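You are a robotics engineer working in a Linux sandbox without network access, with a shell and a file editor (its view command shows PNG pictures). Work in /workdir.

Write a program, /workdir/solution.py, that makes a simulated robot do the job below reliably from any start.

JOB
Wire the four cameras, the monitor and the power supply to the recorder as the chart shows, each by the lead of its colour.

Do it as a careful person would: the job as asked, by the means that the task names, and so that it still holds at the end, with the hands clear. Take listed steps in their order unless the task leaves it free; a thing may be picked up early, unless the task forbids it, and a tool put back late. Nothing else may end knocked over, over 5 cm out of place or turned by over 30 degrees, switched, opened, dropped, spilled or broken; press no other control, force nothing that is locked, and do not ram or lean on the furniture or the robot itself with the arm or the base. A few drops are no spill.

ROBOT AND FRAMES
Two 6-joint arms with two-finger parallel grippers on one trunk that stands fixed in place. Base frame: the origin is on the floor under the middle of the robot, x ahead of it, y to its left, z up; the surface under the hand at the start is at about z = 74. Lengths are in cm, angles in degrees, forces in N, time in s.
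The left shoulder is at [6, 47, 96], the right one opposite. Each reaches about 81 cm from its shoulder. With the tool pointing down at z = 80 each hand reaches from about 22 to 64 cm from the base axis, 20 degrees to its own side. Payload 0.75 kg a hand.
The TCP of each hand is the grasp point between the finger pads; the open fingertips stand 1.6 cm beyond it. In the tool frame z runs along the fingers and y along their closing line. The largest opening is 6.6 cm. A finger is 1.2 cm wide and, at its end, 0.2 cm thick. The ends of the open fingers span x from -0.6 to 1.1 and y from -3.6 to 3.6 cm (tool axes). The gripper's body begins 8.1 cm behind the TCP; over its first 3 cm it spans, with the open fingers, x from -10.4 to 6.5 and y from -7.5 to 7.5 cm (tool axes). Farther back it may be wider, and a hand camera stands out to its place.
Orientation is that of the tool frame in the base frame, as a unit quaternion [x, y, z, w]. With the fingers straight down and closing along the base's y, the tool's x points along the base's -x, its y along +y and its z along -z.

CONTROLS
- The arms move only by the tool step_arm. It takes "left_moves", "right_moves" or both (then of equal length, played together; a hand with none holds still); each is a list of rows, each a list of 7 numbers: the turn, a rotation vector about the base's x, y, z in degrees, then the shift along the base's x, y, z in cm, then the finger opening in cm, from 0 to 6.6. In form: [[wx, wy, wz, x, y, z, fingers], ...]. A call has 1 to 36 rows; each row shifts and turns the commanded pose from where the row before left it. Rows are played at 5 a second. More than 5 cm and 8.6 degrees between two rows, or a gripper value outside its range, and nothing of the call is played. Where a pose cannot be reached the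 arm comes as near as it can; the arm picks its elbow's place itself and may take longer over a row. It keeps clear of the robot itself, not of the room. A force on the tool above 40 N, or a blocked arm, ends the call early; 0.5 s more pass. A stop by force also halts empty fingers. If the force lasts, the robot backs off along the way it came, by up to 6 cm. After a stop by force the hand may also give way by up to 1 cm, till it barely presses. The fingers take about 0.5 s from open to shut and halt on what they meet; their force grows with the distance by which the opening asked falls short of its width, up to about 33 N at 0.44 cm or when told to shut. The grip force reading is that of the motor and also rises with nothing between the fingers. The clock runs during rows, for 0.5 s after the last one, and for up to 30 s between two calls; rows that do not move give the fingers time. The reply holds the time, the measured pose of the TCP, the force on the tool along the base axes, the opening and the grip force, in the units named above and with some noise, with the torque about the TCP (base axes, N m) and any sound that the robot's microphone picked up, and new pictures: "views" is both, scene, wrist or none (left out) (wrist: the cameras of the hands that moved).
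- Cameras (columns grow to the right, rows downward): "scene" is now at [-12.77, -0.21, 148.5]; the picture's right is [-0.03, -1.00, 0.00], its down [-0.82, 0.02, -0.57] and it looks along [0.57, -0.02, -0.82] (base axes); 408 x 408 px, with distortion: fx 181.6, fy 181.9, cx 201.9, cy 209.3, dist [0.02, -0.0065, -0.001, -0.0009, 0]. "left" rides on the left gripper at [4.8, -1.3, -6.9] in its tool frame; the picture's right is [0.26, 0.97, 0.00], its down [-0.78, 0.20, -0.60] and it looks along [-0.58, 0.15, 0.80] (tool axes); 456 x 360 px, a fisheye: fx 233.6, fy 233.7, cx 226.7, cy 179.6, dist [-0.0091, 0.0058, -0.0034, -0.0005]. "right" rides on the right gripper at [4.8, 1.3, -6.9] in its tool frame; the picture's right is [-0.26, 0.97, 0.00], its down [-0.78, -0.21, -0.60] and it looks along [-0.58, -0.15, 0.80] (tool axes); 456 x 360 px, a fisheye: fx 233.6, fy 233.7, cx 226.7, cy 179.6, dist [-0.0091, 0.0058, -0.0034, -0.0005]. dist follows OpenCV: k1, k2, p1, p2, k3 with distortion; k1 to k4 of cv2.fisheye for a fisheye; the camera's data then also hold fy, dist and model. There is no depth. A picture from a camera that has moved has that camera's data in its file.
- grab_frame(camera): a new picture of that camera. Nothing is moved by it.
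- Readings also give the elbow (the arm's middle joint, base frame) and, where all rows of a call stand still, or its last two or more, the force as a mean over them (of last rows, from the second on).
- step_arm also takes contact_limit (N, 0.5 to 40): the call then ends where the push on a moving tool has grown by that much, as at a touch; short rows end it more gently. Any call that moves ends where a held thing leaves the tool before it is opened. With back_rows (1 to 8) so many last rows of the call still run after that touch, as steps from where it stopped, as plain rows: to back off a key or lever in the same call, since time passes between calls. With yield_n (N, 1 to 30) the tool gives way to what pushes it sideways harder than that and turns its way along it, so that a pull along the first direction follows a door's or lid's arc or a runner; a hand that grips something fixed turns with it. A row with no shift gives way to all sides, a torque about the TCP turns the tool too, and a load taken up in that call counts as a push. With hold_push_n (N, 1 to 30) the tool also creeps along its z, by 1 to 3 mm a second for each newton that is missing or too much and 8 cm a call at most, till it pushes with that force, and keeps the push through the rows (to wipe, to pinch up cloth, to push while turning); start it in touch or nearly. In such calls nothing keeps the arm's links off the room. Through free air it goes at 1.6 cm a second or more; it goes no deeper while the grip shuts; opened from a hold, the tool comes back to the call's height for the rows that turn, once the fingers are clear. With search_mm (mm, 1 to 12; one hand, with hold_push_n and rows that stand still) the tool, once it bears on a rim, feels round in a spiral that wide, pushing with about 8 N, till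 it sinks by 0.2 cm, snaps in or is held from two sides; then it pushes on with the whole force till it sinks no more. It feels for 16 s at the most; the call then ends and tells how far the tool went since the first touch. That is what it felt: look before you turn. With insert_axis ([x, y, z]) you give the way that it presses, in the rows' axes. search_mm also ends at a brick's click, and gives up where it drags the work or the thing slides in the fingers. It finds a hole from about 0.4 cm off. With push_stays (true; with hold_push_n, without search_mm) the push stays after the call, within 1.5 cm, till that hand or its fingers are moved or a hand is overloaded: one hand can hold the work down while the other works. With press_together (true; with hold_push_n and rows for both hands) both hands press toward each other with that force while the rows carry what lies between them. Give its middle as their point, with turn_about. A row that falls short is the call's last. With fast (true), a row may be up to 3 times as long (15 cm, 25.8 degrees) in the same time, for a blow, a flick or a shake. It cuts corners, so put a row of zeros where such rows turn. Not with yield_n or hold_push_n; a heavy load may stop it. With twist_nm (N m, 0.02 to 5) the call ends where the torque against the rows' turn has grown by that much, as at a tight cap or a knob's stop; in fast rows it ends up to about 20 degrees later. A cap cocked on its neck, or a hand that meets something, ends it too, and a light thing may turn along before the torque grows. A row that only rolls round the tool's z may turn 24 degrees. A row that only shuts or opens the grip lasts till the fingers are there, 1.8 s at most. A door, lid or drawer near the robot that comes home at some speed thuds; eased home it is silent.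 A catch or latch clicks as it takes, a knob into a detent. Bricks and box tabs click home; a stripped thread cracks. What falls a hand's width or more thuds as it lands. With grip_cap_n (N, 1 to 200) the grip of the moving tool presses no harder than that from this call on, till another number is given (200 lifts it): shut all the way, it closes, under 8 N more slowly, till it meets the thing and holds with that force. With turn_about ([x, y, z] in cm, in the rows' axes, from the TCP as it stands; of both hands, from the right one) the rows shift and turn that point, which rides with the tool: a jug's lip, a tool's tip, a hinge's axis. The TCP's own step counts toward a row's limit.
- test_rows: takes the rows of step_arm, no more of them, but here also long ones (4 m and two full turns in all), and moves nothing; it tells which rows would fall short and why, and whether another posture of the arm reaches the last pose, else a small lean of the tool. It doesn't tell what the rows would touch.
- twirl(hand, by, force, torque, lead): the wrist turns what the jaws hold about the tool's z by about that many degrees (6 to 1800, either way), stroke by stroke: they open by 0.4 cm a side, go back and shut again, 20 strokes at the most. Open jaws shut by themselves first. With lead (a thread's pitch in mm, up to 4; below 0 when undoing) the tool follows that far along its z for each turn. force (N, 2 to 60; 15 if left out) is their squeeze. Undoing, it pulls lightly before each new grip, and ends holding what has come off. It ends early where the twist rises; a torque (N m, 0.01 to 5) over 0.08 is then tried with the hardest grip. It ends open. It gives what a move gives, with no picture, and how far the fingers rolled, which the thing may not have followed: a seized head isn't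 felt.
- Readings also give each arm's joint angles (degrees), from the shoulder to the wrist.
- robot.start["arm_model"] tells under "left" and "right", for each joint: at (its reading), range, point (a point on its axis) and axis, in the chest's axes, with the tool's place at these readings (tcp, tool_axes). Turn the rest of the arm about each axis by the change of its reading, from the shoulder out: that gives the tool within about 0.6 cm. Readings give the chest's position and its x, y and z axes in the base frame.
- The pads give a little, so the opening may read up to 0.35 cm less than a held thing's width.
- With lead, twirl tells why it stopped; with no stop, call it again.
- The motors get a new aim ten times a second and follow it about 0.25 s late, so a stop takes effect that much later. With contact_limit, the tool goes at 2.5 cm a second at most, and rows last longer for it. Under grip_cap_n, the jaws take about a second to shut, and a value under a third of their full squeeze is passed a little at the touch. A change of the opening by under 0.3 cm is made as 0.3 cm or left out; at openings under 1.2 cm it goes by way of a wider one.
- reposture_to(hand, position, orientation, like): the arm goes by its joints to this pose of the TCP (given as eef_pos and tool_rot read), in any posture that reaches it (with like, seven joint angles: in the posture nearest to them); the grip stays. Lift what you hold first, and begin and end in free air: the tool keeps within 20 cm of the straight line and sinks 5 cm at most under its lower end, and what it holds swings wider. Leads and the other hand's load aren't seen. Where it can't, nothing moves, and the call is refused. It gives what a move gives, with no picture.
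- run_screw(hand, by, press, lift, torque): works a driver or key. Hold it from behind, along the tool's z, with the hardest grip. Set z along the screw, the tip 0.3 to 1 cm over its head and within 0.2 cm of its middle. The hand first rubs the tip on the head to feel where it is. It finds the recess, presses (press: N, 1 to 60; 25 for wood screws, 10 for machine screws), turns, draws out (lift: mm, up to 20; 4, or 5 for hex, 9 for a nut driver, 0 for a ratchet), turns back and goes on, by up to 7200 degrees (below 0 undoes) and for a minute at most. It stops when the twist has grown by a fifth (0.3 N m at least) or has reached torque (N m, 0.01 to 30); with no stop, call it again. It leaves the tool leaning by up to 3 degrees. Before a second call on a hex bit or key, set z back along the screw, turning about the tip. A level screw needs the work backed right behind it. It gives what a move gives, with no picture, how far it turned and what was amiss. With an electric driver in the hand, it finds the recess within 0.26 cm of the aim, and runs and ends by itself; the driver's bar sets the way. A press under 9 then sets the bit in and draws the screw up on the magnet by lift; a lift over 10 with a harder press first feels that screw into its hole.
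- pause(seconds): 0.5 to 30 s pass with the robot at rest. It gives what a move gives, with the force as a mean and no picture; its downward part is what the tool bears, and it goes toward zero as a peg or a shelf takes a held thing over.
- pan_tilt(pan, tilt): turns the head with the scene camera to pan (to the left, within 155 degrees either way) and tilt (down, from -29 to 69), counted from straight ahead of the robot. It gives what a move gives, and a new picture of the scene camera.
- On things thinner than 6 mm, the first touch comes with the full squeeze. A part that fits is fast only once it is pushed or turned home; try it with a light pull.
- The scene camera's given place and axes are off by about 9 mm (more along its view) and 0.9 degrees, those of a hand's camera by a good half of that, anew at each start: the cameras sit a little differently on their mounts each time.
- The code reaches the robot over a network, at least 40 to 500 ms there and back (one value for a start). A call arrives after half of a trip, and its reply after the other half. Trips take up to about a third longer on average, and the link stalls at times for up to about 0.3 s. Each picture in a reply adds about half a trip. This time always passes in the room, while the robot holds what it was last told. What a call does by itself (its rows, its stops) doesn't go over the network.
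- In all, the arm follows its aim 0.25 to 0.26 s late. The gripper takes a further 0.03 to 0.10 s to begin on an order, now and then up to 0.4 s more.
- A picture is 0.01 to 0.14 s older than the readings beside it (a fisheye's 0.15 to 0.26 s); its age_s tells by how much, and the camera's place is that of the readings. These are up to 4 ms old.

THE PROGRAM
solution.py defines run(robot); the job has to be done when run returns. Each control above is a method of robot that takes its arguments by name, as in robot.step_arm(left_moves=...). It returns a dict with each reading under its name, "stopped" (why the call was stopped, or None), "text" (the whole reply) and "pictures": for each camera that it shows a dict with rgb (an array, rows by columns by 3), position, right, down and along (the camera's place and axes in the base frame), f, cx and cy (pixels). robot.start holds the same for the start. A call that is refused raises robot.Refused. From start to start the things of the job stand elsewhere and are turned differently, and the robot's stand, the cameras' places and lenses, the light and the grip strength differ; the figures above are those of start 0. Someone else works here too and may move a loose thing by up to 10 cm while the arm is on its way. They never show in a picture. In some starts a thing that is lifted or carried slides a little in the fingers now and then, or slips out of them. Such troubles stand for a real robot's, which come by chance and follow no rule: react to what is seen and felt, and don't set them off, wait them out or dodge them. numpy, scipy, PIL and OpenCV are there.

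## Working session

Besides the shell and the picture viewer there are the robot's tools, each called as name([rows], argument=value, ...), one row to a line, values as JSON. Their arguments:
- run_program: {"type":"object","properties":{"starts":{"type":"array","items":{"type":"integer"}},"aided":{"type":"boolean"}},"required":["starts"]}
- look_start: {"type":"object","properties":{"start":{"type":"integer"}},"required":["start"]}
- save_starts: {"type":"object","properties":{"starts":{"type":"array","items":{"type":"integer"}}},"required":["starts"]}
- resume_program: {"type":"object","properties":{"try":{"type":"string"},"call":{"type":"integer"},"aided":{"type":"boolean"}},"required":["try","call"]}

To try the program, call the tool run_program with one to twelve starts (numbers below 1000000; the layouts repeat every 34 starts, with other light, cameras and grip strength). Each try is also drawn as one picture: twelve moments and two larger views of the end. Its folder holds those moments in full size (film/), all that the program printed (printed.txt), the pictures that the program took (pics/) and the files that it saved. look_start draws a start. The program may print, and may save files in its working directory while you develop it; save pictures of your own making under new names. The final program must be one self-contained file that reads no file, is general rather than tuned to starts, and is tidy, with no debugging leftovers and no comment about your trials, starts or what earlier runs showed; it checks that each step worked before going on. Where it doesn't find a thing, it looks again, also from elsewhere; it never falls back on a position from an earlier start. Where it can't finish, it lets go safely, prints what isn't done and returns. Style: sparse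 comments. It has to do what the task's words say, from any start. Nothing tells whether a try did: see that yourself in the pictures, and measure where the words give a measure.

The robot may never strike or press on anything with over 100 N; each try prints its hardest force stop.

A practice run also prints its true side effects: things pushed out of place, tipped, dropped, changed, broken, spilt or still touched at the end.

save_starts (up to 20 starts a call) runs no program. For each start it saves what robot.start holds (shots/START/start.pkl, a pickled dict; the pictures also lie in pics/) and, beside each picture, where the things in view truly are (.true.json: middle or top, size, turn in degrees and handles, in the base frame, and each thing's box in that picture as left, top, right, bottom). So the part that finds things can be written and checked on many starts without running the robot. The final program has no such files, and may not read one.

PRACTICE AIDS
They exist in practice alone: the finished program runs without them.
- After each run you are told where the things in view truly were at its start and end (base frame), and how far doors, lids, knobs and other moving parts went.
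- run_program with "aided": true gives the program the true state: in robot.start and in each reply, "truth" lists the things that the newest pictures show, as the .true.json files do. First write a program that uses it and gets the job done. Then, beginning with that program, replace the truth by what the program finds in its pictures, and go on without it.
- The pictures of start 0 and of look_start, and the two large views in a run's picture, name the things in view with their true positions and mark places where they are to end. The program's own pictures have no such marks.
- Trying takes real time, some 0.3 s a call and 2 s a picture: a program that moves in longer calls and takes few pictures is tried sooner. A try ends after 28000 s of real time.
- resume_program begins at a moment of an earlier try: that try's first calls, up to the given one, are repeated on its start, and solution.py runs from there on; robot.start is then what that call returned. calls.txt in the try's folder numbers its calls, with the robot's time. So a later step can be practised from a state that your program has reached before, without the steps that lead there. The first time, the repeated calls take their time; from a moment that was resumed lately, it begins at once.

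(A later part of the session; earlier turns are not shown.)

View /workdir/runs/051_start112/film.png

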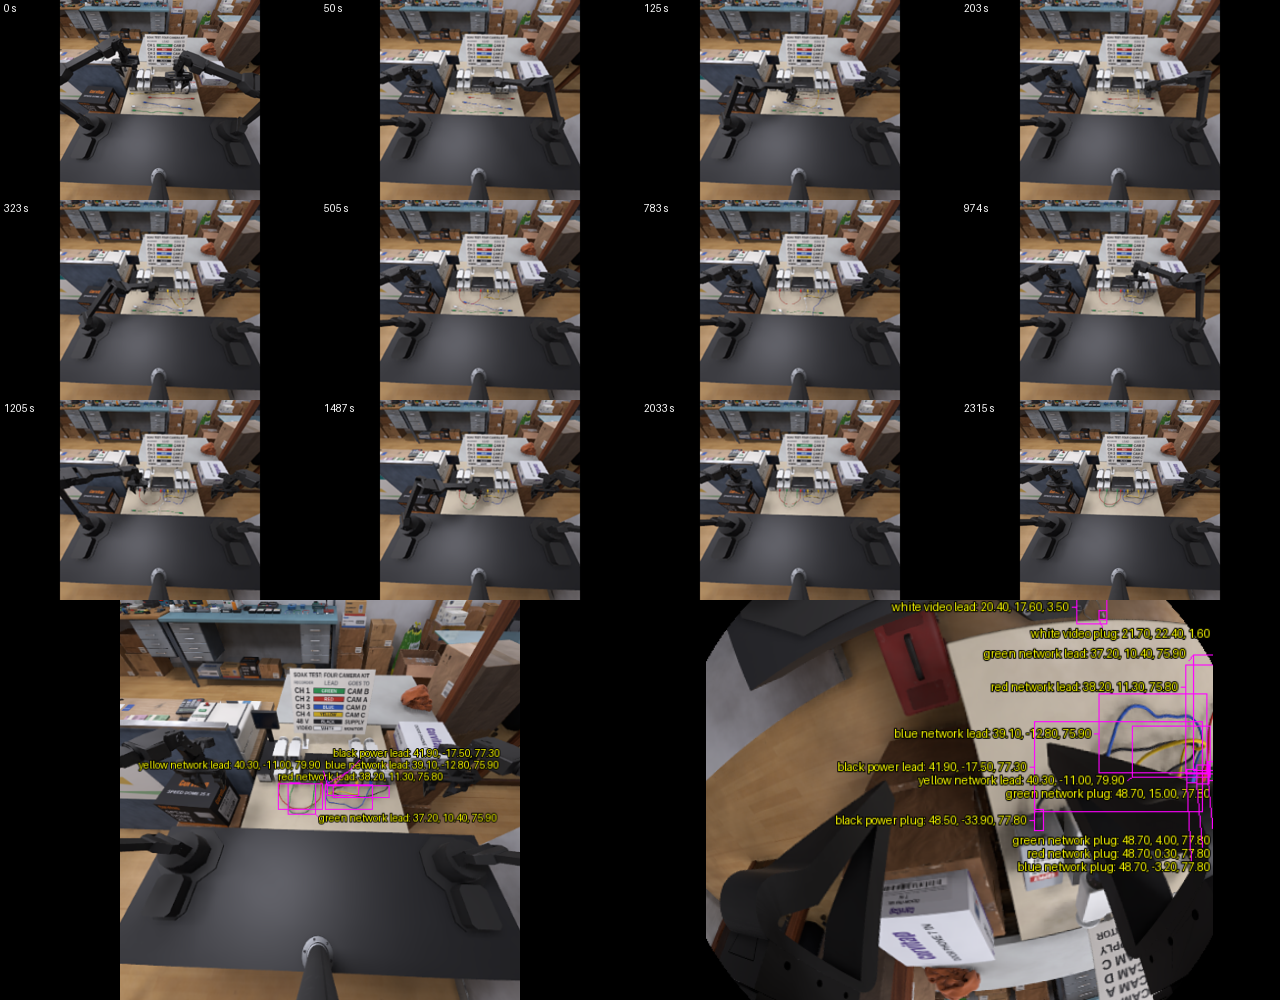

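```bash
cd /workdir && wc -l src/* && cat src/6_plan.py
```

```text
  227 src/1_geo.py
   68 src/2_model.py
  130 src/3_kin.py
  234 src/4_plug.py
  242 src/5_arm.py
  189 src/6_plan.py
  466 src/7_job.py
 1556 total


# ---------------------------------------------------------------- planning grasps

DEVICES = [((0, -36, -1), (40, 36, DEVICE_TOP)), ((8.5, -27.5, 0), (40, -13, 12.7)), ((8.5, 13, 0), (40, 27.5, 12.7))]
PITCHES = (12, 20, 28, 35)
LEANS = (0, 6, -6, 12, -12, 19, -19, 26, -26, 33, -33)
RELEASE_LEANS = LEANS + (43, -43, 52, -52)
CORD_LENGTH, CORD_WIDTH, NECK = 40, .55, -2.6


def port_pose(port, back=0.):
    """Pose of a plug whose tip is that far before the port."""
    kind, y = PORTS[port]
    return pose((-SHAPES[kind].reach - back, y, PORT_Z))


def home_pose(port):
    return port_pose(port, -SHAPES[PORTS[port][0]].tip[0])


def clearance(T, opening, seated):
    """Least distance of a hand at T from the devices and the seated plugs, and of its body from the leads on the table."""
    body = mapped(T, BODY)
    P = np.vstack([mapped(T, finger_points(opening)), body])
    blocks = DEVICES + [((-4, PORTS[p][1] - .9, 0), (0, PORTS[p][1] + .9, PORT_Z + .6)) for p in seated]
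    return min(body[:, 2].min() - 1.8, *(np.maximum(low - P, P - high).max(1).min() for low, high in blocks))


def levelled(T):
    """A loose plug's pose without its roll, and flat on the table unless it plainly lies on something."""
    yaw, rise, _ = angles(T)
    if T[2, 3] < .85 and abs(rise) < 8:
        return facing((*T[:2, 3], min(T[2, 3], .57) if T[2, 3] < .35 else .57), yaw)
    return facing((*T[:2, 3], max(T[2, 3], .57)), yaw, rise)


def rolled(T, colour, least):
    """How far a plug is rolled from lying flat. Pictures don't tell a small roll, nor a nearly square plug on its side."""
    roll = wrap(angles(T)[2], 90 if KINDS[colour] == 'power' else 180)
    return roll if least < abs(roll) and (abs(roll) < 56 or KINDS[colour] == 'video') else 0


def leans_for(colour, roll):
    """Leans with which a plug can be gripped, and their cost. The broad video plug doesn't right itself in the grip."""
    leans = [lean for lean in LEANS if abs(lean - roll) <= 12 or lean == np.clip(roll, -33, 33)]
    return [(abs(lean - roll) / (4 if KINDS[colour] == 'video' else 10), lean) for lean in leans]


class Grasp:
    """A way to take a thing that lies at G: lean tips the hand sideways, flip turns it about, slide moves it to the tip."""

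    def __init__(self, arm, pitch, lean=0, flip=0, slide=0., width=1.3, gape=1.3, depth=.6):
        self.arm, self.pitch, self.lean, self.flip, self.slide = arm, pitch, lean, flip, slide
        self.width, self.opening, self.depth = width, width + gape, depth
        self.kind = (arm.name, pitch, flip)

    def tool(self, G, lean=None):
        lean = self.lean if lean is None else lean
        T = levelled(G) @ facing((self.slide, 0, 0), roll=lean) @ hand_pose((0, 0, 0), self.flip, self.pitch) @ pose((-.4, 0, -1.53))
        tips = mapped(T, finger_points(self.width)[::24])
        height = max(tips[:, 2].mean() - self.depth - abs(lean) / 150, -.1) + .22 * max(0, abs(lean) - 37)
        return shifted(T, (0, 0, height - tips[:, 2].min()))

    def effort(self, G, seated, lean=None):
        T = self.tool(G, lean)
        if clearance(T, self.opening, seated) < .35:
            return np.inf
        low = self.arm.strain(T, self.opening)
        return low if low == np.inf else max(low, self.arm.strain(shifted(T, (0, 0, 6)))) / 2


def covered(clutter, G, xs, ys):
    """The share of a patch, given in the axes of G, that other leads cover."""
    x, y = np.meshgrid(np.linspace(*xs, 8), np.linspace(*ys, 5))
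    return float(plan_values(clutter, mapped(levelled(G), np.stack([x, y, 0 * x], -1))).mean())


def hindrance(clutter, G, slide, width, gape):
    """The cost of other leads lying where the fingers come down."""
    xs, near, far = (slide - .8, slide + .7), width / 2 + .15, (width + gape) / 2 + .2
    return 6 * (covered(clutter, G, xs, (near, far)) + covered(clutter, G, xs, (-far, -near)) + covered(clutter, G, xs, (-near, near)))


def cheapest(options, complete, limit):
    """The best of the (cost, ...) options below the limit, or None. complete gives the rest of an option's cost and its result."""
    best = None
    for cost, *option in sorted(options, key=lambda option: option[0]):
        if cost < limit:
            rest, result = complete(limit - cost, *option)
            if cost + rest < limit:
                limit, best = cost + rest, result
    return best


class Planner:
    """Chooses grasps and places from what is known of the table."""

    def __init__(self, arms, wiring):
        self.arms, self.wiring, self.seated, self.strains = arms, wiring, set(), {}
        self.failed, self.failed_places = [], []
        self.plans = {colour: np.zeros(GRID.shape[:2], np.float32) for colour in wiring}

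    def clutter(self, colour):
        return np.max([plan for c, plan in self.plans.items() if c != colour], 0) * (GRID[..., 0] < -.8)

    def anchors(self, colour):
        return [port_pose(port)[:3, 3] for port in self.wiring[colour] if port in self.seated]

    def takers(self, port):
        """The arms and pitches that work at the port, with their cost."""
        if port not in self.strains:
            strain = lambda arm, pitch: max(arm.strain(Grasp(arm, pitch).tool(port_pose(port, back))) for back in (-1, 5))
            self.strains[port] = [(strain(*kind), *kind) for kind in itertools.product(self.arms, PITCHES)]
        limit = max(2.3, min(s[0] for s in self.strains[port]) + .5)
        return [(2 * strain + abs(pitch - 22) / 16, arm, pitch) for strain, arm, pitch in self.strains[port] if strain < limit]

    def direct(self, colour, G, port, limit=9):
        """A grasp with which the plug at G can go straight to the port, or None."""
        width, clutter, options = SHAPES[KINDS[colour]].boot[1], self.clutter(colour), []
        for gape, slide in itertools.product((1.3, .8), (0, -.35, .25)):
            hindered = hindrance(clutter, G, slide, width, gape)
            extra, depth = hindered + abs(slide) + .3 * (1.3 - gape), .6 if hindered > .3 or G[2, 3] > 2.5 else .9
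            for (cost, arm, pitch), (skew, lean) in itertools.product(self.takers(port), leans_for(colour, rolled(G, colour, 20))):
                grasp = Grasp(arm, pitch, lean, 0, slide, width, gape, depth)
                if pitch > 15 or slide < 0:
                    options.append((cost + extra + skew + 1.5 * self.failed.count(grasp.kind), grasp))
        return cheapest(options, lambda _, grasp: (grasp.effort(G, self.seated), grasp), limit)

    def cord_holds(self, colour, G, seen):
        """The cost of each grasp on the lead behind the plug at G, the grasp, and the pose that it refers to."""
        clutter, anchors = self.clutter(colour), self.anchors(colour)
        away = lambda C: norm(C[:2, 3] - G[:2, 3])
        points = [C for C in cord_points(self.plans[colour]) if away(C) > 4 * seen and all(norm(C[:3, 3] - a) > 10 for a in anchors)]
        along = lambda C: facing((*C[:2, 3], .3), angles(G)[0] + wrap(angles(C)[0] - angles(G)[0], 180))
        holds = [(G, NECK, 0.)] * seen + [(along(C), 0, .5 + away(C) / 4) for C in sorted(points, key=away)[:12]]
        for (C, slide, cost), gape in itertools.product(holds, (1.5, .9)):
            cost += hindrance(clutter, C, slide, CORD_WIDTH, gape) * 1.5 + .6 * (1.5 - gape)
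            cost += 2 * sum(norm(C[:2, 3] - place) < 1.5 for place in self.failed_places)
            for arm, pitch, flip, lean in itertools.product(self.arms, (5, 20), (0, 180), LEANS):
                grasp = Grasp(arm, pitch, lean, flip, slide, CORD_WIDTH, gape)
                backwards = max(0, -np.cos(np.radians(angles(C)[0] + flip)))
                yield cost + abs(lean) / 15 + pitch / 60 + flip / 360 * (C is G) + backwards + self.failed.count(grasp.kind), grasp, C

    def swing(self, colour, C):
        """A place well on the table for the cord at C, and its yaw there. Pushed lengthwise a cord would only spring back."""
        ends = self.anchors(colour) or [P[:3, 3] for P in cord_points(self.plans[colour])]
        x, y, _ = max(ends, key=lambda end: norm(end - C[:3, 3]))
        across = np.sqrt(max(norm(C[:2, 3] - (x, y)) ** 2 - (x + 12) ** 2, 25))
        new = min(y + across, y - across, key=lambda new: abs(new - C[1, 3]) + 3 * max(0, abs(new) - 22))
        before, after = np.degrees(np.arctan2((C[1, 3] - y, new - y), (C[0, 3] - x, -12 - x)))
        return (-12, np.clip(new, -26, 26)), [wrap(angles(C)[0] + after - before)]

    def relocation(self, colour, G, port, roll, seen):
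        """How to take the plug at G by its lead to a free place and roll it flat: grasp, its pose, the place, the tool there."""
        yaw, spots, efforts = angles(G)[0], {}, {}

        def place(limit, grasp, C):
            effort, near = grasp.effort(C, self.seated), seen and norm(C[:2, 3] - G[:2, 3]) < 7
            if effort < limit and near not in spots:
                wish = np.clip(G[:2, 3] + G[:2, 0] * (3 if near else -4), (-13, -26), (-10, 26))
                yaws = [np.clip(yaw, -100, 100) * share for share in (1, .75)] if near else [yaw]
                found = list(itertools.islice(self.free_spots(colour, port, *((wish, yaws) if seen else self.swing(colour, G))), 40))
                spots[near] = found[:6] + found[6::3]
            askew = lambda lean: max(0, abs(wrap(roll + lean - grasp.lean, 180)) - 10) / 4 + abs(lean - grasp.lean) / 60
            options = [(effort + askew(lean) + rank / 10, lean, rank) for lean in RELEASE_LEANS for rank in range(len(spots.get(near, ())))]
            for cost, lean, rank in sorted(option for option in options if option[0] < limit):
                P = spots[near][rank] @ inv(levelled(G)) @ C
                P[2, 3] = min(C[2, 3], .57)
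                key = (grasp.kind, id(C), lean, rank)
                efforts[key] = efforts[key] if key in efforts else grasp.effort(P, self.seated, lean)
                if efforts[key] < 3:
                    return cost, (grasp, C, spots[near][rank], grasp.tool(P, lean))
            return np.inf, None

        return cheapest(self.cord_holds(colour, G, seen), place, 35)

    def free_spots(self, colour, port, wish, yaws):
        """Clear places near the wish from which a plug can go straight to the port; best first."""
        clutter, anchors = self.clutter(colour), self.anchors(colour)
        spots = [facing((x, y, .57), yaw) for x in np.arange(-19, -6, 1.5) for y in range(-30, 31, 2) for yaw in yaws]
        spots = [S for S in spots if all(norm(S[:3, 3] - anchor) < CORD_LENGTH for anchor in anchors)]
        spots.sort(key=lambda S: norm(S[:2, 3] - wish) + abs(wrap(angles(S)[0] - yaws[0])) / 6 + max(0, -14 - S[0, 3])
                   + 80 * covered(clutter, S, (-3, 2.8), (-1.6, 1.6)))
        takers = [Grasp(arm, pitch) for _, arm, pitch in self.takers(port)]
        for S in spots:
            flat = facing(S[:3, 3], np.clip(angles(S)[0], -100, 100))
            if any(clearance(g.tool(flat), 3, self.seated) > 1.5 and g.arm.strain(g.tool(flat)) < 1.3 for g in takers):
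                yield S
```

```bash
cd /workdir && cat src/7_job.py | head -330
```

```text
# ---------------------------------------------------------------- the job

WIRING = {'green': ('CAM B', 'CH 1'), 'red': ('CAM A', 'CH 2'), 'blue': ('CAM D', 'CH 3'), 'yellow': ('CAM C', 'CH 4'),
          'black': ('supply', '48 V'), 'white': ('monitor', 'VIDEO')}
STIFFNESS = np.array([1.2, 4.5, 4.5, .65, .9, .4])
# force, and the yaw and rise by which the plug is rocked
PUSHES = ((8, 0, 0), (14, 0, 0), (19, 0, 0), (22, 0, 3), (24, -3, 0), (26, 3, 0), (28, 0, -3), (32, 0, 4), (36, -3, 1), (40, 3, 1))
TIME_LIMIT = 3000


class Held:
    """A plug in a hand; H is its pose in the tool's frame."""

    def __init__(self, arm, colour, G):
        self.arm, self.colour, self.shape, self.width = arm, colour, SHAPES[KINDS[colour]], arm.width
        self.aim = arm.read
        H = inv(arm.tool) @ G
        ahead = H[:3, 0] * (1, 0, 1) / norm(H[::2, 0])
        self.H = pose(H[:3, 3] * (1, 0, 1), np.c_[ahead, (0, 1, 0), np.cross(ahead, (0, 1, 0))])
        # A grip wider than the boot holds it askew.
        skew = np.degrees(max(0, arm.width - self.shape.boot[1] - .02) / self.shape.boot[2]) * 1.5
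        self.H = self.H @ facing(roll=np.clip(wrap(angles(inv(self.H) @ H)[2], 180), -skew, skew))

    @property
    def pose(self):
        return self.arm.tool @ self.H

    @property
    def gone(self):
        return self.arm.width < self.width - .35

    @property
    def tip(self):
        return mapped(self.pose, (self.shape.reach, 0, 0))

    def check(self):
        if self.gone:
            raise Trouble('the %s plug slipped out' % self.colour)

    def carry(self, *targets, **options):
        self.arm.move(*(T @ inv(self.H) for T in targets), **options)
        self.aim = self.arm.read
        self.check()

    def refit(self, trust=1.):
        """Looks how the plug sits in the fingers. Gives how far its tip is from where it was taken to be; None if unclear."""
        view, tip = self.arm.look(), self.tip
        seen, shows = gripped_sighting(view, self.colour, self.pose, trust)
        if shows > 4 and (seen.filled > .3 or self.colour == 'white' and seen.spilt < .35):
            self.H = inv(self.arm.tool) @ seen.T
            return norm(self.tip - tip)

    def fit_for(self, port, seated):
        """Whether it is held well enough to be pushed home."""
        x, _, z = mapped(inv(self.H), (.4, 0, 1.53))
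        T = home_pose(port) @ inv(self.H)
        return -1.2 < x < .8 and z < .2 and clearance(T, self.width + 1, seated) > .05 and self.arm.strain(T) < 4.5

    def joints(self, tip, force=0., sway=0., rock=(0, 0)):
        """Joint aims for the tip at a point, pushing along the ports' axis: the joints are soft, so their give is added."""
        arm, calibration = self.arm, self.arm.rig.calibration
        plug = facing(tip, *rock) @ pose((-self.shape.reach, 0, 0))
        wrist = pose((0, 0, -WRIST), turn((-np.degrees(sway / WRIST), 0, 0))) @ pose((0, 0, WRIST))
        q = calibration.joints(arm.name, nudged(plug @ inv(self.H) @ wrist, -arm.bias), arm.q)
        if q is None:
            raise Trouble('the %s hand cannot reach' % arm.name)
        push = force * calibration.parts(arm.name)[0][:3, 0]
        tool, J = arm.chain.forward(q, True)
        lever = tool[:3, :3] @ self.H[:3, 3] / 100
        return q + (J[:3].T @ push * 1.8 / np.pi + J[3:].T @ np.cross(lever, push)) / STIFFNESS

    def steer(self, route):
        """Plays joint aims from the last aim on, which in contact is not where the arm stands."""
        stopped = self.arm.play(self.arm.rows(route, 0, self.aim))['stopped']
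        self.aim = self.arm.read if stopped else self.arm.chain.forward(route[-1])
        self.check()
        return not stopped

    def enter(self, port):
        """Rests the tip on the face above the port and slides it down, swaying, till it drops into the hole."""
        y = PORTS[port][1]
        spot = np.array([0, y, PORT_Z + .6])
        self.steer([self.joints(spot - (back, 0, 0), force) for back, force in ((1, 0), (.6, 0), (.3, 0), (0, 1), (0, 3), (0, 3), (0, 3))])
        # Swaying frees the joints' friction, and the tip then creeps away from the shoulder.
        self.H = self.H @ pose((min(0, .05 - self.tip[0]), 0, 0))
        face, spot = self.tip[0], spot + (spot - self.tip) * (0, 1, 1) + (.1, .4 * self.arm.side, -.15)
        middle, drop = 0, .15
        for _ in range(9):
            if self.tip[0] > face + .2 or self.tip[2] < PORT_Z - .45:
                break
            self.steer([self.joints(spot - (0, 0, drop * i / 9), 3, middle + .6 * np.sin(i * np.pi / 3)) for i in range(1, 10)])
            miss = self.tip[1] - y - .1
            spot, middle = spot - (0, 0, drop), np.clip(middle - .8 * miss, -.8, .8)
            drop = .18 if abs(miss) < .4 and self.tip[0] < face + .1 else .05
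        return self.tip[0] > face + .15

    def push_home(self):
        """Pushes harder and harder, rocking the plug a little, until it snaps in. Gives whether it did."""
        # The hole's lead-in has pivoted the plug between the fingers by as much as the hand is off in height.
        self.H = self.H @ facing(rise=np.clip(np.degrees((PORT_Z - self.tip[2]) / self.shape.reach), -3, 4))
        rig, trim, start = self.arm.rig, 0, self.tip
        snaps, lift = rig.snaps, .8 * ramp(self.arm.q[2], 100, 125)
        for force, *rock in PUSHES:
            if self.steer([self.joints(self.tip + (0, 0, lift), force * share, 0, rock) + trim for share in (.8, 1, 1, 1)]):
                trim = trim + .6 * (self.joints(self.tip, 0, 0, rock) - self.arm.q)
            lift = np.clip(lift + 2 * (PORT_Z + .08 - self.tip[2]), -.6, 1.4)
            if rig.snaps > snaps or norm((self.tip - start)[1:]) > .6 or self.tip[0] > self.shape.tip[0] + .4:
                break
        self.steer([self.joints(self.tip, force, 0, rock) for force in (9, 9, 3, 3)])
        return rig.snaps > snaps

    def draw_out(self):
        for force in (8, 14, 19, 24, 29):
            if self.tip[0] > -.2 and self.tip[2] > PORT_Z - 1:
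                self.steer([self.joints(self.tip - (.6, 0, 0), -force * share) for share in (.8, 1, 1, .5, 0)])

    def inside(self, port):
        return self.tip[0] > .1 and norm(self.tip[1:] - (PORTS[port][1], PORT_Z)) < .7


class Job:
    def __init__(self, rig, wiring):
        self.rig, self.wiring, self.planner = rig, wiring, Planner(rig.arms, wiring)
        self.seated, self.plans = self.planner.seated, self.planner.plans
        self.active, self.view, self.on_side = None, None, False
        self.expected, self.order = {}, list(wiring)
        self.entered = {}  # the ports in which a plug was left, and whether it snapped

    def use(self, arm):
        """Only one hand is over the table at a time."""
        if self.active not in (None, arm):
            self.rig.park(self.active)
        self.active = arm

    def look_from(self, places, grip=6.6):
        """A view from the easiest of the (cost, arm, pose) places."""
        _, arm, T = min(places, key=lambda p: p[0] + p[1].strain(p[2]) + 1.5 * (p[1] is not self.active))
        self.use(arm)
        arm.go(arm.raised(), T, grip=grip, within=2, rest=2)
        self.view = arm.look()
        return self.view

    # ---- finding plugs

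    def survey(self, x, y):
        """Looks down on the table near x, y and brings the plans up to date."""
        x, y = np.clip(x - 3, -20, -10), np.clip(y, -26, 26)
        view = self.look_from([(shift / 5, arm, hand_pose((x, y + arm.side * shift, 17), 0, -10))
                               for arm in self.rig.arms for shift in (0, 5, 10, 15)])
        plans, seen = plan_view(view)
        for colour, plan in self.plans.items():
            plan[seen] = plans[colour][seen]
        return view, plans

    def side(self, colour, port):
        """1 for the left one of a lead's two ports, -1 for the right one."""
        return np.sign(PORTS[port][1] - np.mean([PORTS[p][1] for p in self.wiring[colour]]))

    def fitness(self, colour, port, G):
        """Above zero for a plug that is the lead's right end for the port."""
        if self.planner.anchors(colour):
            return norm(G[:3, 3] - self.planner.anchors(colour)[0]) - 5
        return self.side(colour, port) * (G[1, 3] + 20 * G[1, 0])

    def find(self, colour, port):
        """The loose plug for the port, freshly seen, or None."""
        side, fitness = self.side(colour, port), lambda G: self.fitness(colour, port, G)
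        known = [G[:2, 3] for G in sorted(boot_candidates(self.plans[colour], colour), key=fitness) if fitness(G) > 0]
        x, y = self.expected.pop(colour, known[-1] if known else (-14, 20 * side))
        places = [(x, y)] + sorted(itertools.product((-7, -18), (-25, -9, 9, 25)), key=lambda p: abs(p[1] - y) - abs(p[0] - x) / 2)
        checks = 3
        while places:
            place = places.pop(0)
            view, plans = self.survey(*place)
            found = [seen for seen in loose_plugs(view, colour, plans[colour]) if fitness(seen.T) > 0]
            if found:
                seen = max(found, key=lambda seen: fitness(seen.T) + 100 * seen.score)
                if seen.score > .82 or norm(seen.T[:2, 3] - place) < 4 or not checks:
                    return seen.T
                places.insert(0, seen.T[:2, 3])
                checks -= 1

    def inspect(self, colour, port):
        """The pose of the plug that is in the port, or None."""
        home, y = home_pose(port), PORTS[port][1]
        for shift, x, z in ((None, 0, 0), (0, -6, 8), (2.5, -4, 9), (-2.5, -8, 7)):
            if shift is not None:
                self.look_from([(abs(pitch - 22) / 20, arm, hand_pose((x, y + shift, z), 0, pitch))
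                                for arm in self.rig.arms for pitch in (10, 22, 34)])
            elif self.view is None or norm(self.view.T[:3, 3] - home[:3, 3]) > 19:
                continue
            seen = best_sighting(self.view, colour, [home, shifted(home, (-.6, 0, 0))], (.22, .08, .08, 1.5, 2, 2))
            if seen.plausible and seen.match > .65 and (shift is not None or self.is_home(seen.T, port)):
                return seen.T

    def is_home(self, G, port):
        return G is not None and home_pose(port)[0, 3] - G[0, 3] < .3

    # ---- handling

    def take(self, grasp, G, correct):
        """Comes down on G in steps, correcting it from each look, and shuts the fingers."""
        arm, via = grasp.arm, [shifted(grasp.tool(G), (0, 0, TRAVEL_Z - max(G[2, 3], 1)))]
        self.use(arm)
        self.view = None
        for height in (5, 1.8):
            arm.go(*via, shifted(grasp.tool(G), (0, 0, height)), grip=max(grasp.opening, grasp.width + 1.6), rest=2, within=.6)
            G, via = correct(arm.look(), G), []
            if clearance(grasp.tool(G), grasp.opening, self.seated) < -.1 or arm.strain(grasp.tool(G), grasp.opening) == np.inf:
                raise Trouble('there is no room for the hand')
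        if arm.grip - grasp.opening > .35:
            arm.set_grip(grasp.opening)
        arm.go(grasp.tool(G), stride=.6, within=.17, tries=2)
        arm.set_grip(0)
        return G

    def spot_plug(self, colour, view, G):
        seen = loose_sighting(view, colour, G)
        near = [seen] if seen.score > .6 else loose_plugs(view, colour, plan_view(view)[0][colour])
        near = [seen.T for seen in near if norm(seen.T[:2, 3] - G[:2, 3]) < 3 and seen.T[:3, 0] @ G[:3, 0] > .8]
        if not near:
            raise Trouble('the %s plug is not where it seemed to be' % colour)
        return near[0]

    def spot_cord(self, colour, view, C):
        plan = plan_view(view)[0][colour] * (norm(GRID - C[:3, 3], axis=2) < 5)
        near = [(along_sight(view, P[:3, 3], .3), angles(P)[0]) for P in cord_points(plan, .5)]
        p, yaw = min(near, key=lambda n: norm(n[0] - C[:3, 3]), default=(np.full(3, np.inf), 0))
        if norm(p - C[:3, 3]) > 2:
            raise Trouble('the %s lead is not where it seemed to be' % colour)
        return facing(p, angles(C)[0] + wrap(yaw - angles(C)[0], 180))

    def pick(self, colour, G, grasp):
        def correct(view, G):
            G = self.spot_plug(colour, view, G)
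            options = [(skew + .3 * (lean != grasp.lean), lean) for skew, lean in leans_for(colour, rolled(G, colour, 9))]
            grasp.lean, = cheapest(options, lambda _, lean: (grasp.effort(G, self.seated, lean), [lean]), 9) or [grasp.lean]
            return G

        _, width, height = SHAPES[KINDS[colour]].boot
        G = self.take(grasp, G, correct)
        if abs(grasp.arm.width - width) > .16:
            self.on_side = abs(grasp.arm.width - height) < .08
            raise Trouble('the grip on the %s plug is %.2f cm wide' % (colour, grasp.arm.width))
        return Held(grasp.arm, colour, G)

    def let_go(self, arm, opening):
        arm.set_grip(opening)
        T = arm.tool
        arm.go(shifted(T, (0, 0, 2.5)), shifted(T, (-2 * (T[0, 3] > -6), 0, max(3, TRAVEL_Z - 1 - T[2, 3]))), within=2, stride=2)

    def overhang(self, colour):
        """The places where a cord reaches the table's edge."""
        beyond = lambda P: (P[:, 0] < -5) & ~on_table(P, 1.1)
        return [C for C in cord_points(self.plans[colour], 1.1) if beyond(mapped(C, [(-1.5, 0, 0), (1.5, 0, 0)])).any()]

    def cord_end(self, colour, port):
        """Where a lead whose plug is not in sight leaves the table or ends, facing outwards."""
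        points = cord_points(self.plans[colour])
        if not points:
            raise Trouble('the %s lead is not in sight' % colour)
        C = max(self.overhang(colour) or points, key=lambda C: self.fitness(colour, port, pose(C[:3, 3])))
        nearby = np.mean([P[:3, 3] for P in points if norm(P[:3, 3] - C[:3, 3]) < 12], 0)
        return C @ facing(yaw=180 * ((C[:3, 3] - nearby) @ C[:3, 0] < 0))

    def shift(self, colour, G, port):
        """Takes the lead behind its plug and lays the plug down flat in a free place. Without G it pulls the cord's end in."""
        seen, planner = G is not None, self.planner
        G = G if seen else self.cord_end(colour, port)
        plan = planner.relocation(colour, G, port, 90 if self.on_side else rolled(G, colour, 20) * seen, seen)
        if plan is None:
            raise Trouble('no hand can take the %s lead to a free place' % colour)
        grasp, C, spot, target = plan
        arm = grasp.arm
        planner.failed.append(grasp.kind)
        planner.failed_places.append(C[:2, 3])
        self.take(grasp, C, lambda view, P: (self.spot_plug if C is G else self.spot_cord)(colour, view, P))
        if not .08 < arm.width < .9:
            raise Trouble('the grip on the %s lead is %.2f cm wide' % (colour, arm.width))
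        planner.failed.pop()
        self.plans[colour][:], self.expected[colour], self.on_side = 0, spot[:2, 3], False
        way = (target - arm.tool)[:3, 3] * (1, 1, 0)
        way *= min(1, 2 / (norm(way) + 1e-6))
        arm.move(shifted(arm.tool, way + (0, 0, .6)), shifted(arm.tool, way + (0, 0, 3)), shifted(target, (0, 0, 3)), stride=1.5)
        arm.move(shifted(target, (0, 0, .4)), stride=1.5)
        self.let_go(arm, 2.2)

    def lift(self, held):
        """A pose above the plug, a little towards its cord and clear of the devices."""
        T = held.pose @ pose((-1, 0, 0))
        if T[0, 3] > -4 and T[2, 3] > 2.8:
            return shifted(T, (-3, 0, 0))
        return pose((min(T[0, 3], max(T[0, 3] - 2, -6)), T[1, 3], 6.5), T[:3, :3])

    def lay(self, held, port):
        """Puts a plug down before the port; farther back its stiff cord would push other leads off the table."""
        arm, y = held.arm, PORTS[port][1]
        reached = lambda S: arm.strain(S @ inv(held.H)) < 5 and clearance(S @ inv(held.H), 3, self.seated) > 0
        spots = self.planner.free_spots(held.colour, port, (-8, y), np.sign(y) * np.array([0, 30]) * (1 if abs(y) > 10 else -1))
        spot = next((S for S in spots if reached(S) and all(abs(S[1, 3] - PORTS[p][1]) > 2.5 or S[0, 3] < -13 for p in self.seated)), None)
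        if spot is not None:
            self.expected[held.colour] = spot[:2, 3]
            held.carry(shifted(spot, (0, 0, 5)), stride=2)
            tips = mapped(spot @ inv(held.H), finger_points(held.width))[:, 2].min()
            held.carry(shifted(spot, (0, 0, .3 - min(tips, 0))), stride=2)
        self.let_go(arm, held.width + 1.5)

    def offer(self, held, port):
        """Brings the tip into the port's hole. The plug is first measured farther back, where only the table shows behind it."""
        before = shifted(port_pose(port, 1.8), (0, 0, 1))
        back = facing(port_pose(port, 7)[:3, 3] + (0, 0, 2), rise=np.clip(18 - angles(inv(held.H) @ DOWN)[1], -15, 0))
        held.carry(self.lift(held), shifted(back, (0, 0, 1.5)), back, stride=2, rest=2)
        for _ in range(4):
            if held.refit() is None or not held.fit_for(port, self.seated):
                raise Trouble('the %s plug sits badly in the fingers' % held.colour)
            held.carry(before, stride=1.5, rest=2)
            if (held.refit(2.5) or 0) < .5 and norm(gap(held.pose, before) * (1, 1, .5, .1, .1, .1)) < 1.3:
                if held.enter(port):
                    return
                held.steer([held.joints(held.tip - (way, 0, 0)) for way in (1, 2, 2.5)])
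            held.carry(back, stride=1.5, rest=2)
        raise Trouble('the %s plug does not go into %s' % (held.colour, port))

    def plug_in(self, held, port, stuck):
        """Only a snap shows that a plug is home. Without one it is drawn out and tried anew."""
        home = False
        if stuck:
            held.refit()
```

```bash
cd /workdir && cat src/7_job.py | tail -n +331
```

```text
            home = held.push_home()
        for _ in range(3):
            if home:
                break
            held.draw_out()
            if held.inside(port):
                break
            self.entered.pop(port, None)
            self.offer(held, port)
            self.entered[port] = False
            home = held.push_home()
        self.entered[port] = home
        if home:
            self.seated.add(port)
        elif not held.inside(port):
            del self.entered[port]
            raise Trouble('the %s plug missed %s' % (held.colour, port))
        self.let_go(held.arm, held.width + 1.1)

    def expect_other_end(self, colour, G, port):
        """Notes where the lead's other end will be once this one is in its port."""
        others = [P[:2, 3] for P in boot_candidates(self.plans[colour], colour) if norm(P[:2, 3] - G[:2, 3]) > 15]
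        other = others[0] if others else (G @ pose((-CORD_LENGTH, 0, 0)))[:2, 3]
        way = other - port_pose(port, 4)[:2, 3]
        self.expected[colour] = other - way * max(0, 1 - (CORD_LENGTH - 2) / norm(way))

    def advance(self, colour, port, misses):
        """Takes one plug to the port, or at least to a better place."""
        G = self.inspect(colour, port) if port in self.entered else None
        if self.is_home(G, port) and self.entered[port]:
            return self.seated.add(port)
        stuck = G is not None
        G = G if stuck else self.find(colour, port)
        easy = G is not None and not self.on_side and misses < 2
        grasp = self.planner.direct(colour, G, port, 9 + 20 * stuck) if easy or stuck else None
        if grasp is None:
            return self.shift(colour, G, port)
        self.planner.failed.append(grasp.kind)
        held = self.pick(colour, G, grasp)
        self.expect_other_end(colour, G, port)
        self.plans[colour][:] = 0
        try:
            self.plug_in(held, port, stuck)
        except Trouble:
            self.expected[colour] = held.pose[:2, 3]
            if not held.gone and not held.inside(port):
                self.lay(held, port)
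            raise

    def recover(self):
        """Opens a hand that is down on the table or at a port and lifts it; frees an arm that found no way."""
        arm = self.active
        with reported():
            if arm.grip == 0 or arm.tool[2, 3] < 8:
                self.let_go(arm, max(arm.width + 1, 2.4) if arm.grip == 0 else arm.grip)
        with reported():
            if arm.cornered:
                arm.unwind()

    def attempt(self, step, *arguments):
        """Gives whether the step worked. If not, the hand lets go and comes clear."""
        with reported():
            step(*arguments)
            return True
        self.recover()
        return False

    def forget_misses(self):
        self.planner.failed, self.planner.failed_places, self.on_side = [], [], False

    def connect(self, colour, port):
        self.forget_misses()
        misses = 0
        for _ in range(8):
            if port in self.seated or self.rig.time > TIME_LIMIT:
                return
            if self.attempt(self.advance, colour, port, misses):
                misses = 0
            elif misses and not cord_points(self.plans[colour]) and colour not in self.expected:
                return
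            else:
                misses = (misses + 1) % 4

    def check(self, colour, port):
        if not self.is_home(self.inspect(colour, port), port):
            self.seated.remove(port)

    def prepare(self):
        for arm in self.rig.arms[::-1]:
            self.rig.park(arm)
        for arm in self.rig.arms:
            self.use(arm)
            self.rig.calibrate(arm)
            self.survey(-12, 20 * arm.side)
        nearness = lambda colour: max((C[0, 3] for C in cord_points(self.plans[colour])), default=-30)
        self.order = sorted(self.wiring, key=nearness, reverse=True)

    def secure(self, waiting):
        """A loose lead that reaches over the table's edge could slide off: it is pulled in."""
        for y in (18 * self.active.side, -18 * self.active.side):
            self.survey(-17, y)
        self.forget_misses()
        for _, colour in itertools.product(range(2), waiting):
            if not self.planner.anchors(colour) and self.overhang(colour):
                x, y = self.overhang(colour)[0][:2, 3]
                self.attempt(self.shift, colour, None, min(self.wiring[colour], key=lambda port: abs(PORTS[port][1] - y)))
                self.expected.pop(colour, None)
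                self.survey(x, y)

    def work(self):
        colours = {port: colour for colour, ports in self.wiring.items() for port in ports}
        for _ in range(3):
            waiting = [colour for colour in self.order if not self.seated.issuperset(self.wiring[colour])]
            while waiting and self.rig.time < TIME_LIMIT:
                self.attempt(self.secure, waiting)
                for port in self.wiring[waiting.pop(0)]:
                    self.connect(colours[port], port)
            for port in sorted(self.seated, key=lambda port: -self.active.side * PORTS[port][1]):
                self.attempt(self.check, colours[port], port)
            if len(self.seated) == len(PORTS):
                break


def run(robot):
    job = None
    with reported():
        job = Job(Rig(robot), WIRING)
        job.prepare()
        job.work()
    if job and job.active:
        job.recover()
        for _ in range(2):
            if job.attempt(job.rig.park, job.active, 6.6):
                break
    missing = [port for port in PORTS if not job or port not in job.seated]
    print('not connected: ' + ', '.join(missing) if missing else 'all twelve plugs are home')
```

```bash
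cd /workdir && cat src/4_plug.py
```

```text
# ---------------------------------------------------------------- plugs
# A plug's frame lies in the middle of its boot, x towards the tip, y across its broad side.

class Shape:
    def __init__(self, boot, tip):
        self.boot, self.tip = np.array(boot, float), np.array(tip, float)
        self.reach = boot[0] / 2 + tip[0]
        self.parts = [(np.zeros(3), self.boot / 2), (np.array([(boot[0] + tip[0]) / 2, 0, 0]), self.tip / 2)]
        self.cord = (np.array([-boot[0] / 2 - 2, 0, 0]), np.array([2, .4, .4]))

    def edges(self, eye):
        """The edges seen from eye. In place of a colour mix: 1 for the boot's outline, 0 for its creases, -1 for the tip."""
        rows = []
        for part, (centre, half) in enumerate(self.parts):
            for axis, si, sj in itertools.product(range(3), (-1, 1), (-1, 1)):
                u, a, b = np.eye(3)[axis], np.eye(3)[(axis + 1) % 3] * si, np.eye(3)[(axis + 2) % 3] * sj
                mid = centre + (a + b) * half
                sight = (eye - mid) / norm(eye - mid)
                low, high = sorted((sight @ a, sight @ b))
                if high < 0 or (low > 0 and (part or low < .15)) or (part and mid[0] < centre[0]):
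                    continue
                role = -1 if part else int(low <= 0)
                normal = a + b if role else a - b
                count = int(np.clip(half[axis] * 8, 3, 9))
                rows.append(edge(mid - u * half, mid + u * half, normal, count, .14 / half[axis] / 2 + .05, (role, 0, 0)))
        E = np.vstack(rows)
        hidden = pierces(E[:, :3], eye, *self.cord) | ((E[:, 9] < 0) & pierces(E[:, :3], eye, np.zeros(3), self.boot / 2 + .03))
        return E[~hidden & ~((E[:, 9] > 0) & pierces(E[:, :3], eye, *self.parts[1]))]


def pierces(P, eye, centre, half):
    """Whether the lines from the points P to eye pass through the box."""
    d = eye - P + 1e-9
    t = np.sort(np.stack([(centre - half - P) / d, (centre + half - P) / d]), axis=0)
    return t[1].min(1) > np.maximum(t[0].max(1), 0)


SHAPES = {'network': Shape((2.68, 1.29, 1.07), (1.22, 1.18, .77)),
          'video': Shape((2.7, 1.91, 1.06), (.87, 1.38, .42)),
          'power': Shape((2.68, 1.06, 1.06), (.95, .42, .42))}


def colour_steps(view, uv, t, n, reach):
    s = np.arange(-reach - 1.5, reach + 1.51, .5)
    p = profiles(view.rgb, uv, t, n, s)
    rise = norm(p[:, 3:] + p[:, 2:-1] - p[:, 1:-2] - p[:, :-3], axis=2)
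    shift, found = peaks(rise / (p.mean((1, 2))[:, None] + 20) / .14, s[:-3] + .75, reach)
    return shift, found & (sample(view.clear, uv) > .5)


KINDS = {'green': 'network', 'red': 'network', 'blue': 'network', 'yellow': 'network', 'white': 'video', 'black': 'power'}
HUES = {'green': (-1, .05), 'red': (.87, -.48), 'blue': (-.45, .89), 'yellow': (.08, -1)}
CELL = .15
GRID = np.stack(np.meshgrid(np.arange(TABLE_FRONT - 2, .5, CELL), np.arange(-TABLE_SIDE - 2, TABLE_SIDE + 2, CELL), [.8],
                            indexing='ij'), -1)[:, :, 0]


def on_table(P, margin):
    return (P[..., 0] > TABLE_FRONT + margin) & (P[..., 0] < -margin) & (abs(P[..., 1]) < TABLE_SIDE - margin)


def along_sight(view, P, z):
    """The points at height z that the view shows in the same place as P."""
    sight = view.T[:3, 3] - P
    return P + sight * (z - P[..., 2:]) / sight[..., 2:]


def table_colour(view):
    uv = view.project(GRID[::3, ::3][on_table(GRID[::3, ::3], 1)])
    uv = uv[sample(view.clear, uv) > .9]
    return np.median(sample(view.rgb, uv), 0) if len(uv) > 300 else None


def tints(view, table):
    """For each lead's colour, how much each pixel looks like it."""
    a = np.log((cv2.GaussianBlur(view.rgb, (0, 0), .7) + 8) / (table + 8))
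    u, w, light = a[..., 0] - a[..., 1], a[..., 2] - (a[..., 0] + a[..., 1]) / 2, a.mean(2)
    size = np.hypot(u, w) + 1e-6
    maps = {c: ramp(size, .18, .36) * ramp((u * hue[0] + w * hue[1]) / size, .86, .95) for c, hue in HUES.items()}
    plain = (view.clear * (size < .07) * (light > -1)).astype(np.float32)
    light = light - cv2.blur(light * plain, (61, 61)) / (cv2.blur(plain, (61, 61)) + .01)
    maps['white'] = ramp(w + .4 * np.minimum(light, .25), .08, .16) * ramp(size, .36, .26) * ramp(light, -.15, 0)
    maps['black'] = ramp(light, -.45, -.7) * ramp(size, .45, .3)
    return {c: m.astype(np.float32) for c, m in maps.items()}


def plan_view(view):
    """The table from above in each lead's colour, and the cells that the view shows."""
    uv, sight = view.project(GRID), view.T[:3, 3] - GRID
    seen = (sight[..., 2] > .5 * norm(sight, axis=2)) & (sample(view.clear, uv) > .9) & on_table(along_sight(view, GRID, 0), .25)
    return {colour: sample(tint, uv) * seen for colour, tint in view.tints.items()}, seen


def plan_values(plan, P):
    return sample(plan, ((P[..., :2] - GRID[0, 0, :2]) / CELL)[..., ::-1])


def best_strips(plan, cells, judge, least, spacing, count):
    """Poses of the strips that judge rates best, in order. It is given the plan's mean along (from x, to x, at y)."""
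    yaws = np.arange(-180, 180, 10)
    along = np.c_[np.cos(np.radians(yaws)), np.sin(np.radians(yaws))]
    soft, found = cv2.GaussianBlur(plan, (0, 0), .8), []

    def mean(x0, x1, y):
        steps = np.linspace(x0, x1, 6)[:, None, None] * along + y * along[:, ::-1] * (-1, 1)
        return sample(soft, (cells[:, None, None] + steps / CELL)[..., ::-1]).mean(1)

    if len(cells):
        scores = judge(mean)
        score = scores.max(1)
        while len(found) < count and score.max() > least:
            k = score.argmax()
            found.append(facing(GRID[tuple(cells[k])], yaws[scores[k].argmax()]))
            score[norm(cells - cells[k], axis=1) * CELL < spacing] = 0
    return found


def boot_candidates(plan, colour):
    flank = SHAPES[KINDS[colour]].boot[1] / 2 + .55

    def judge(mean):
        body = np.minimum(mean(-1.1, 1.1, .4), mean(-1.1, 1.1, -.4))
        return body * (.75 + .25 * mean(-2.9, -1.6, 0)) - (mean(-1.1, 1.1, flank) + mean(-1.1, 1.1, -flank)) / 4 - mean(1.7, 3, 0) / 2

    return best_strips(plan, np.argwhere(cv2.blur(plan, (7, 7)) > .5), judge, .42, 3, 4)


def cord_points(plan, spacing=2.):
    judge = lambda mean: mean(-1.2, 1.2, 0) - mean(-1, 1, .65) - mean(-1, 1, -.65) - (mean(-1, 1, .25) - mean(-1, 1, -.25)) ** 2
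    return best_strips(plan, np.argwhere(plan > .6), judge, .6, spacing, 40)


def patches(shape, E, eye, up, colour):
    """Points that should show the lead's colour, and points round the boot that should not. White shows only on top."""
    half, inner = shape.boot / 2, [[(x - shape.boot[0] / 2, 0, 0) for x in (-.5, -.8, -1.1, -1.4)]]
    for axis, side in itertools.product(range(3), (-1, 1)):
        P = np.insert(np.array(list(itertools.product((-.7, -.25, .25, .7), repeat=2))), axis, side, 1) * half
        sight = (eye - P.mean(0)) / norm(eye - P.mean(0))
        if side * sight[axis] > .25 and (axis or side < 0) and (colour != 'white' or side * up[axis] == abs(up).max()):
            inner.append(P)
    rim = E[E[:, 9] > 0]
    out = np.cross(rim[:, 3:6], eye - rim[:, :3])
    out *= (np.sign((out * rim[:, 6:9]).sum(1)) / norm(out, axis=1))[:, None]
    outer = rim[:, :3] + .28 * out
    return np.vstack(inner), outer[~pierces(outer, outer + 1.5 * (outer - eye), *shape.cord) & ~pierces(outer, eye, *shape.cord)]


class Sighting:
    """A plug fitted to one view, starting from guess; sd bounds the shift and turn in the plug's own axes."""

    def __init__(self, view, colour, guess, sd, count=1500):
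        shape, tint = SHAPES[KINDS[colour]], view.tints[colour]
        prior = np.diag(np.array(sd, float) ** 2)
        place = lambda x: guess @ nudged(np.eye(4), x)
        to_camera = lambda x: inv(view.T) @ place(x)
        eye = lambda x: inv(to_camera(x))[:3, 3]
        x = np.zeros(6)
        E = shape.edges(eye(x))
        inner, outer = patches(shape, E, eye(x), guess[2, :3], colour)
        n = traces(view, carried(to_camera(x), E))[2]
        weights = np.vstack([np.c_[n[:, 0] ** 2, 2 * n[:, 0] * n[:, 1], n[:, 1] ** 2, np.zeros((len(n), 3))],
                             np.tile(np.eye(6)[3], (len(inner), 1)), np.tile(np.eye(6)[4], (len(outer), 1))])

        def features(blur):
            G, soft = gradients(view, blur), cv2.GaussianBlur(tint, (0, 0), blur)
            gx, gy = G[..., :3], G[..., 3:]
            soft = np.where(view.clear > .5, soft, .5)
            return np.dstack([(gx * gx).mean(2), (gx * gy).mean(2), (gy * gy).mean(2), soft, 1 - soft, soft])

        if count:
            x = search(view, np.vstack([E[:, :3], inner, outer]), weights, features, to_camera, prior, count, 1.5)
        E = shape.edges(eye(x))
        x, _, agree, shown = refine(view, E, to_camera, x, prior, colour_steps, (2, 1.5, 1.5))
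        self.T, looks = place(x), []
        for P in patches(shape, E, eye(x), self.T[2, :3], colour):
            uv = view.pixels(mapped(to_camera(x), P))
            clear = sample(view.clear, uv)
            looks.append(float((sample(tint, uv) * clear).sum() / (clear.sum() + 1e-6)))
        self.filled, self.spilt = looks
        self.shown = float(shown.mean())
        self.match = float((agree & shown).sum() / max(shown.sum(), 10))
        self.score = (self.match + self.filled - self.spilt) / 2 - x @ inv(prior) @ x / 200
        self.plausible = self.match > .55 and self.filled > .4 and self.shown > .4


def best_sighting(view, colour, guesses, sd):
    """The best fit to the view. The first guess is the likeliest; the others are tried only where it fits badly."""
    first = Sighting(view, colour, guesses[0], sd)
    if first.match > .82 and first.score > .7 or len(guesses) == 1:
        return first
    other = max((Sighting(view, colour, guess, sd, 800) for guess in guesses[1:]), key=lambda seen: seen.score)
    return other if other.score > first.score + .05 else first


def gripped_sighting(view, colour, P, trust):
    """Fits a plug between the fingers, where it can only have slid and pivoted from P. Also gives how well its outline shows."""
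    shape, G = SHAPES[KINDS[colour]], gradients(view, 1)
    slips = np.array([(x, 0, z) for x in np.arange(-1.2, 1.21, .08) for z in np.arange(-.72, .73, .08)])
    found = []
    for rise in range(-36, 37, 3):
        T = P @ facing(rise=rise)
        to_camera = inv(view.T) @ T
        E = shape.edges(inv(to_camera)[:3, 3])
        E = E[E[:, 9] >= 0]
        uv, _, n = traces(view, carried(to_camera, E))
        weights = np.minimum(norm(view.pixels(mapped(to_camera, E[:, :3] + .2 * E[:, 3:6])) - uv, axis=1) / 4, 1) * (1 + abs(E[:, 4]))
        U = view.project(mapped(T, E[:, :3]) + (slips @ P[:3, :3].T)[:, None])
        steps = [sample(G[..., :3].copy(), U + k * n) * n[:, :1] + sample(G[..., 3:].copy(), U + k * n) * n[:, 1:] for k in (-.8, .8)]
        strength = np.minimum(np.max([(step ** 2).mean(2) for step in steps], 0), .6)
        shows = ((strength - .2) * (sample(view.clear, U) > .9)) @ weights
        score = shows - .6 * trust * np.log1p((slips ** 2).sum(1) / .2 ** 2 + (rise / 4) ** 2)
        k = score.argmax()
        found.append((score[k], shows[k], shifted(T, P[:3, :3] @ slips[k])))
    _, shows, T = max(found, key=lambda f: f[0])
    return Sighting(view, colour, T, np.array([.2, .07, .2, 2, 5, 1.5]) / trust, 0 if colour == 'black' else 1000), shows


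def loose_sighting(view, colour, G, sd=(.5, .5, .3, 10, 6, 8)):
    """Fits a plug near G that may be rolled, held up by other leads, or point the other way."""
    yaw, rise, _ = angles(G)
    rolls = (0, 30, -30) if colour == 'black' else (0, 35, -35, 70, -70)
    others = [facing(along_sight(view, G[:3, 3], z), yaw, rise, roll) for z in (.6, 1.6, 2.8) for roll in rolls]
    others += [facing(G[:3, 3], yaw + 180, -rise, roll) for roll in rolls[:3]]
    if colour == 'white':
        others += [facing(along_sight(view, G[:3, 3], z) - (0, 0, z - .95), yaw + about, 0, 90) for z in (.95, 1.9) for about in (0, 180)]
    return best_sighting(view, colour, [G] + others, sd)


def loose_plugs(view, colour, plan):
    """Sightings of the plugs of that colour that the view shows on the table."""
    guesses = [pose(along_sight(view, G[:3, 3], .6), G[:3, :3]) for G in boot_candidates(plan, colour)]
    return [seen for seen in (loose_sighting(view, colour, G) for G in guesses) if seen.score > .62 and seen.shown > .6]
```

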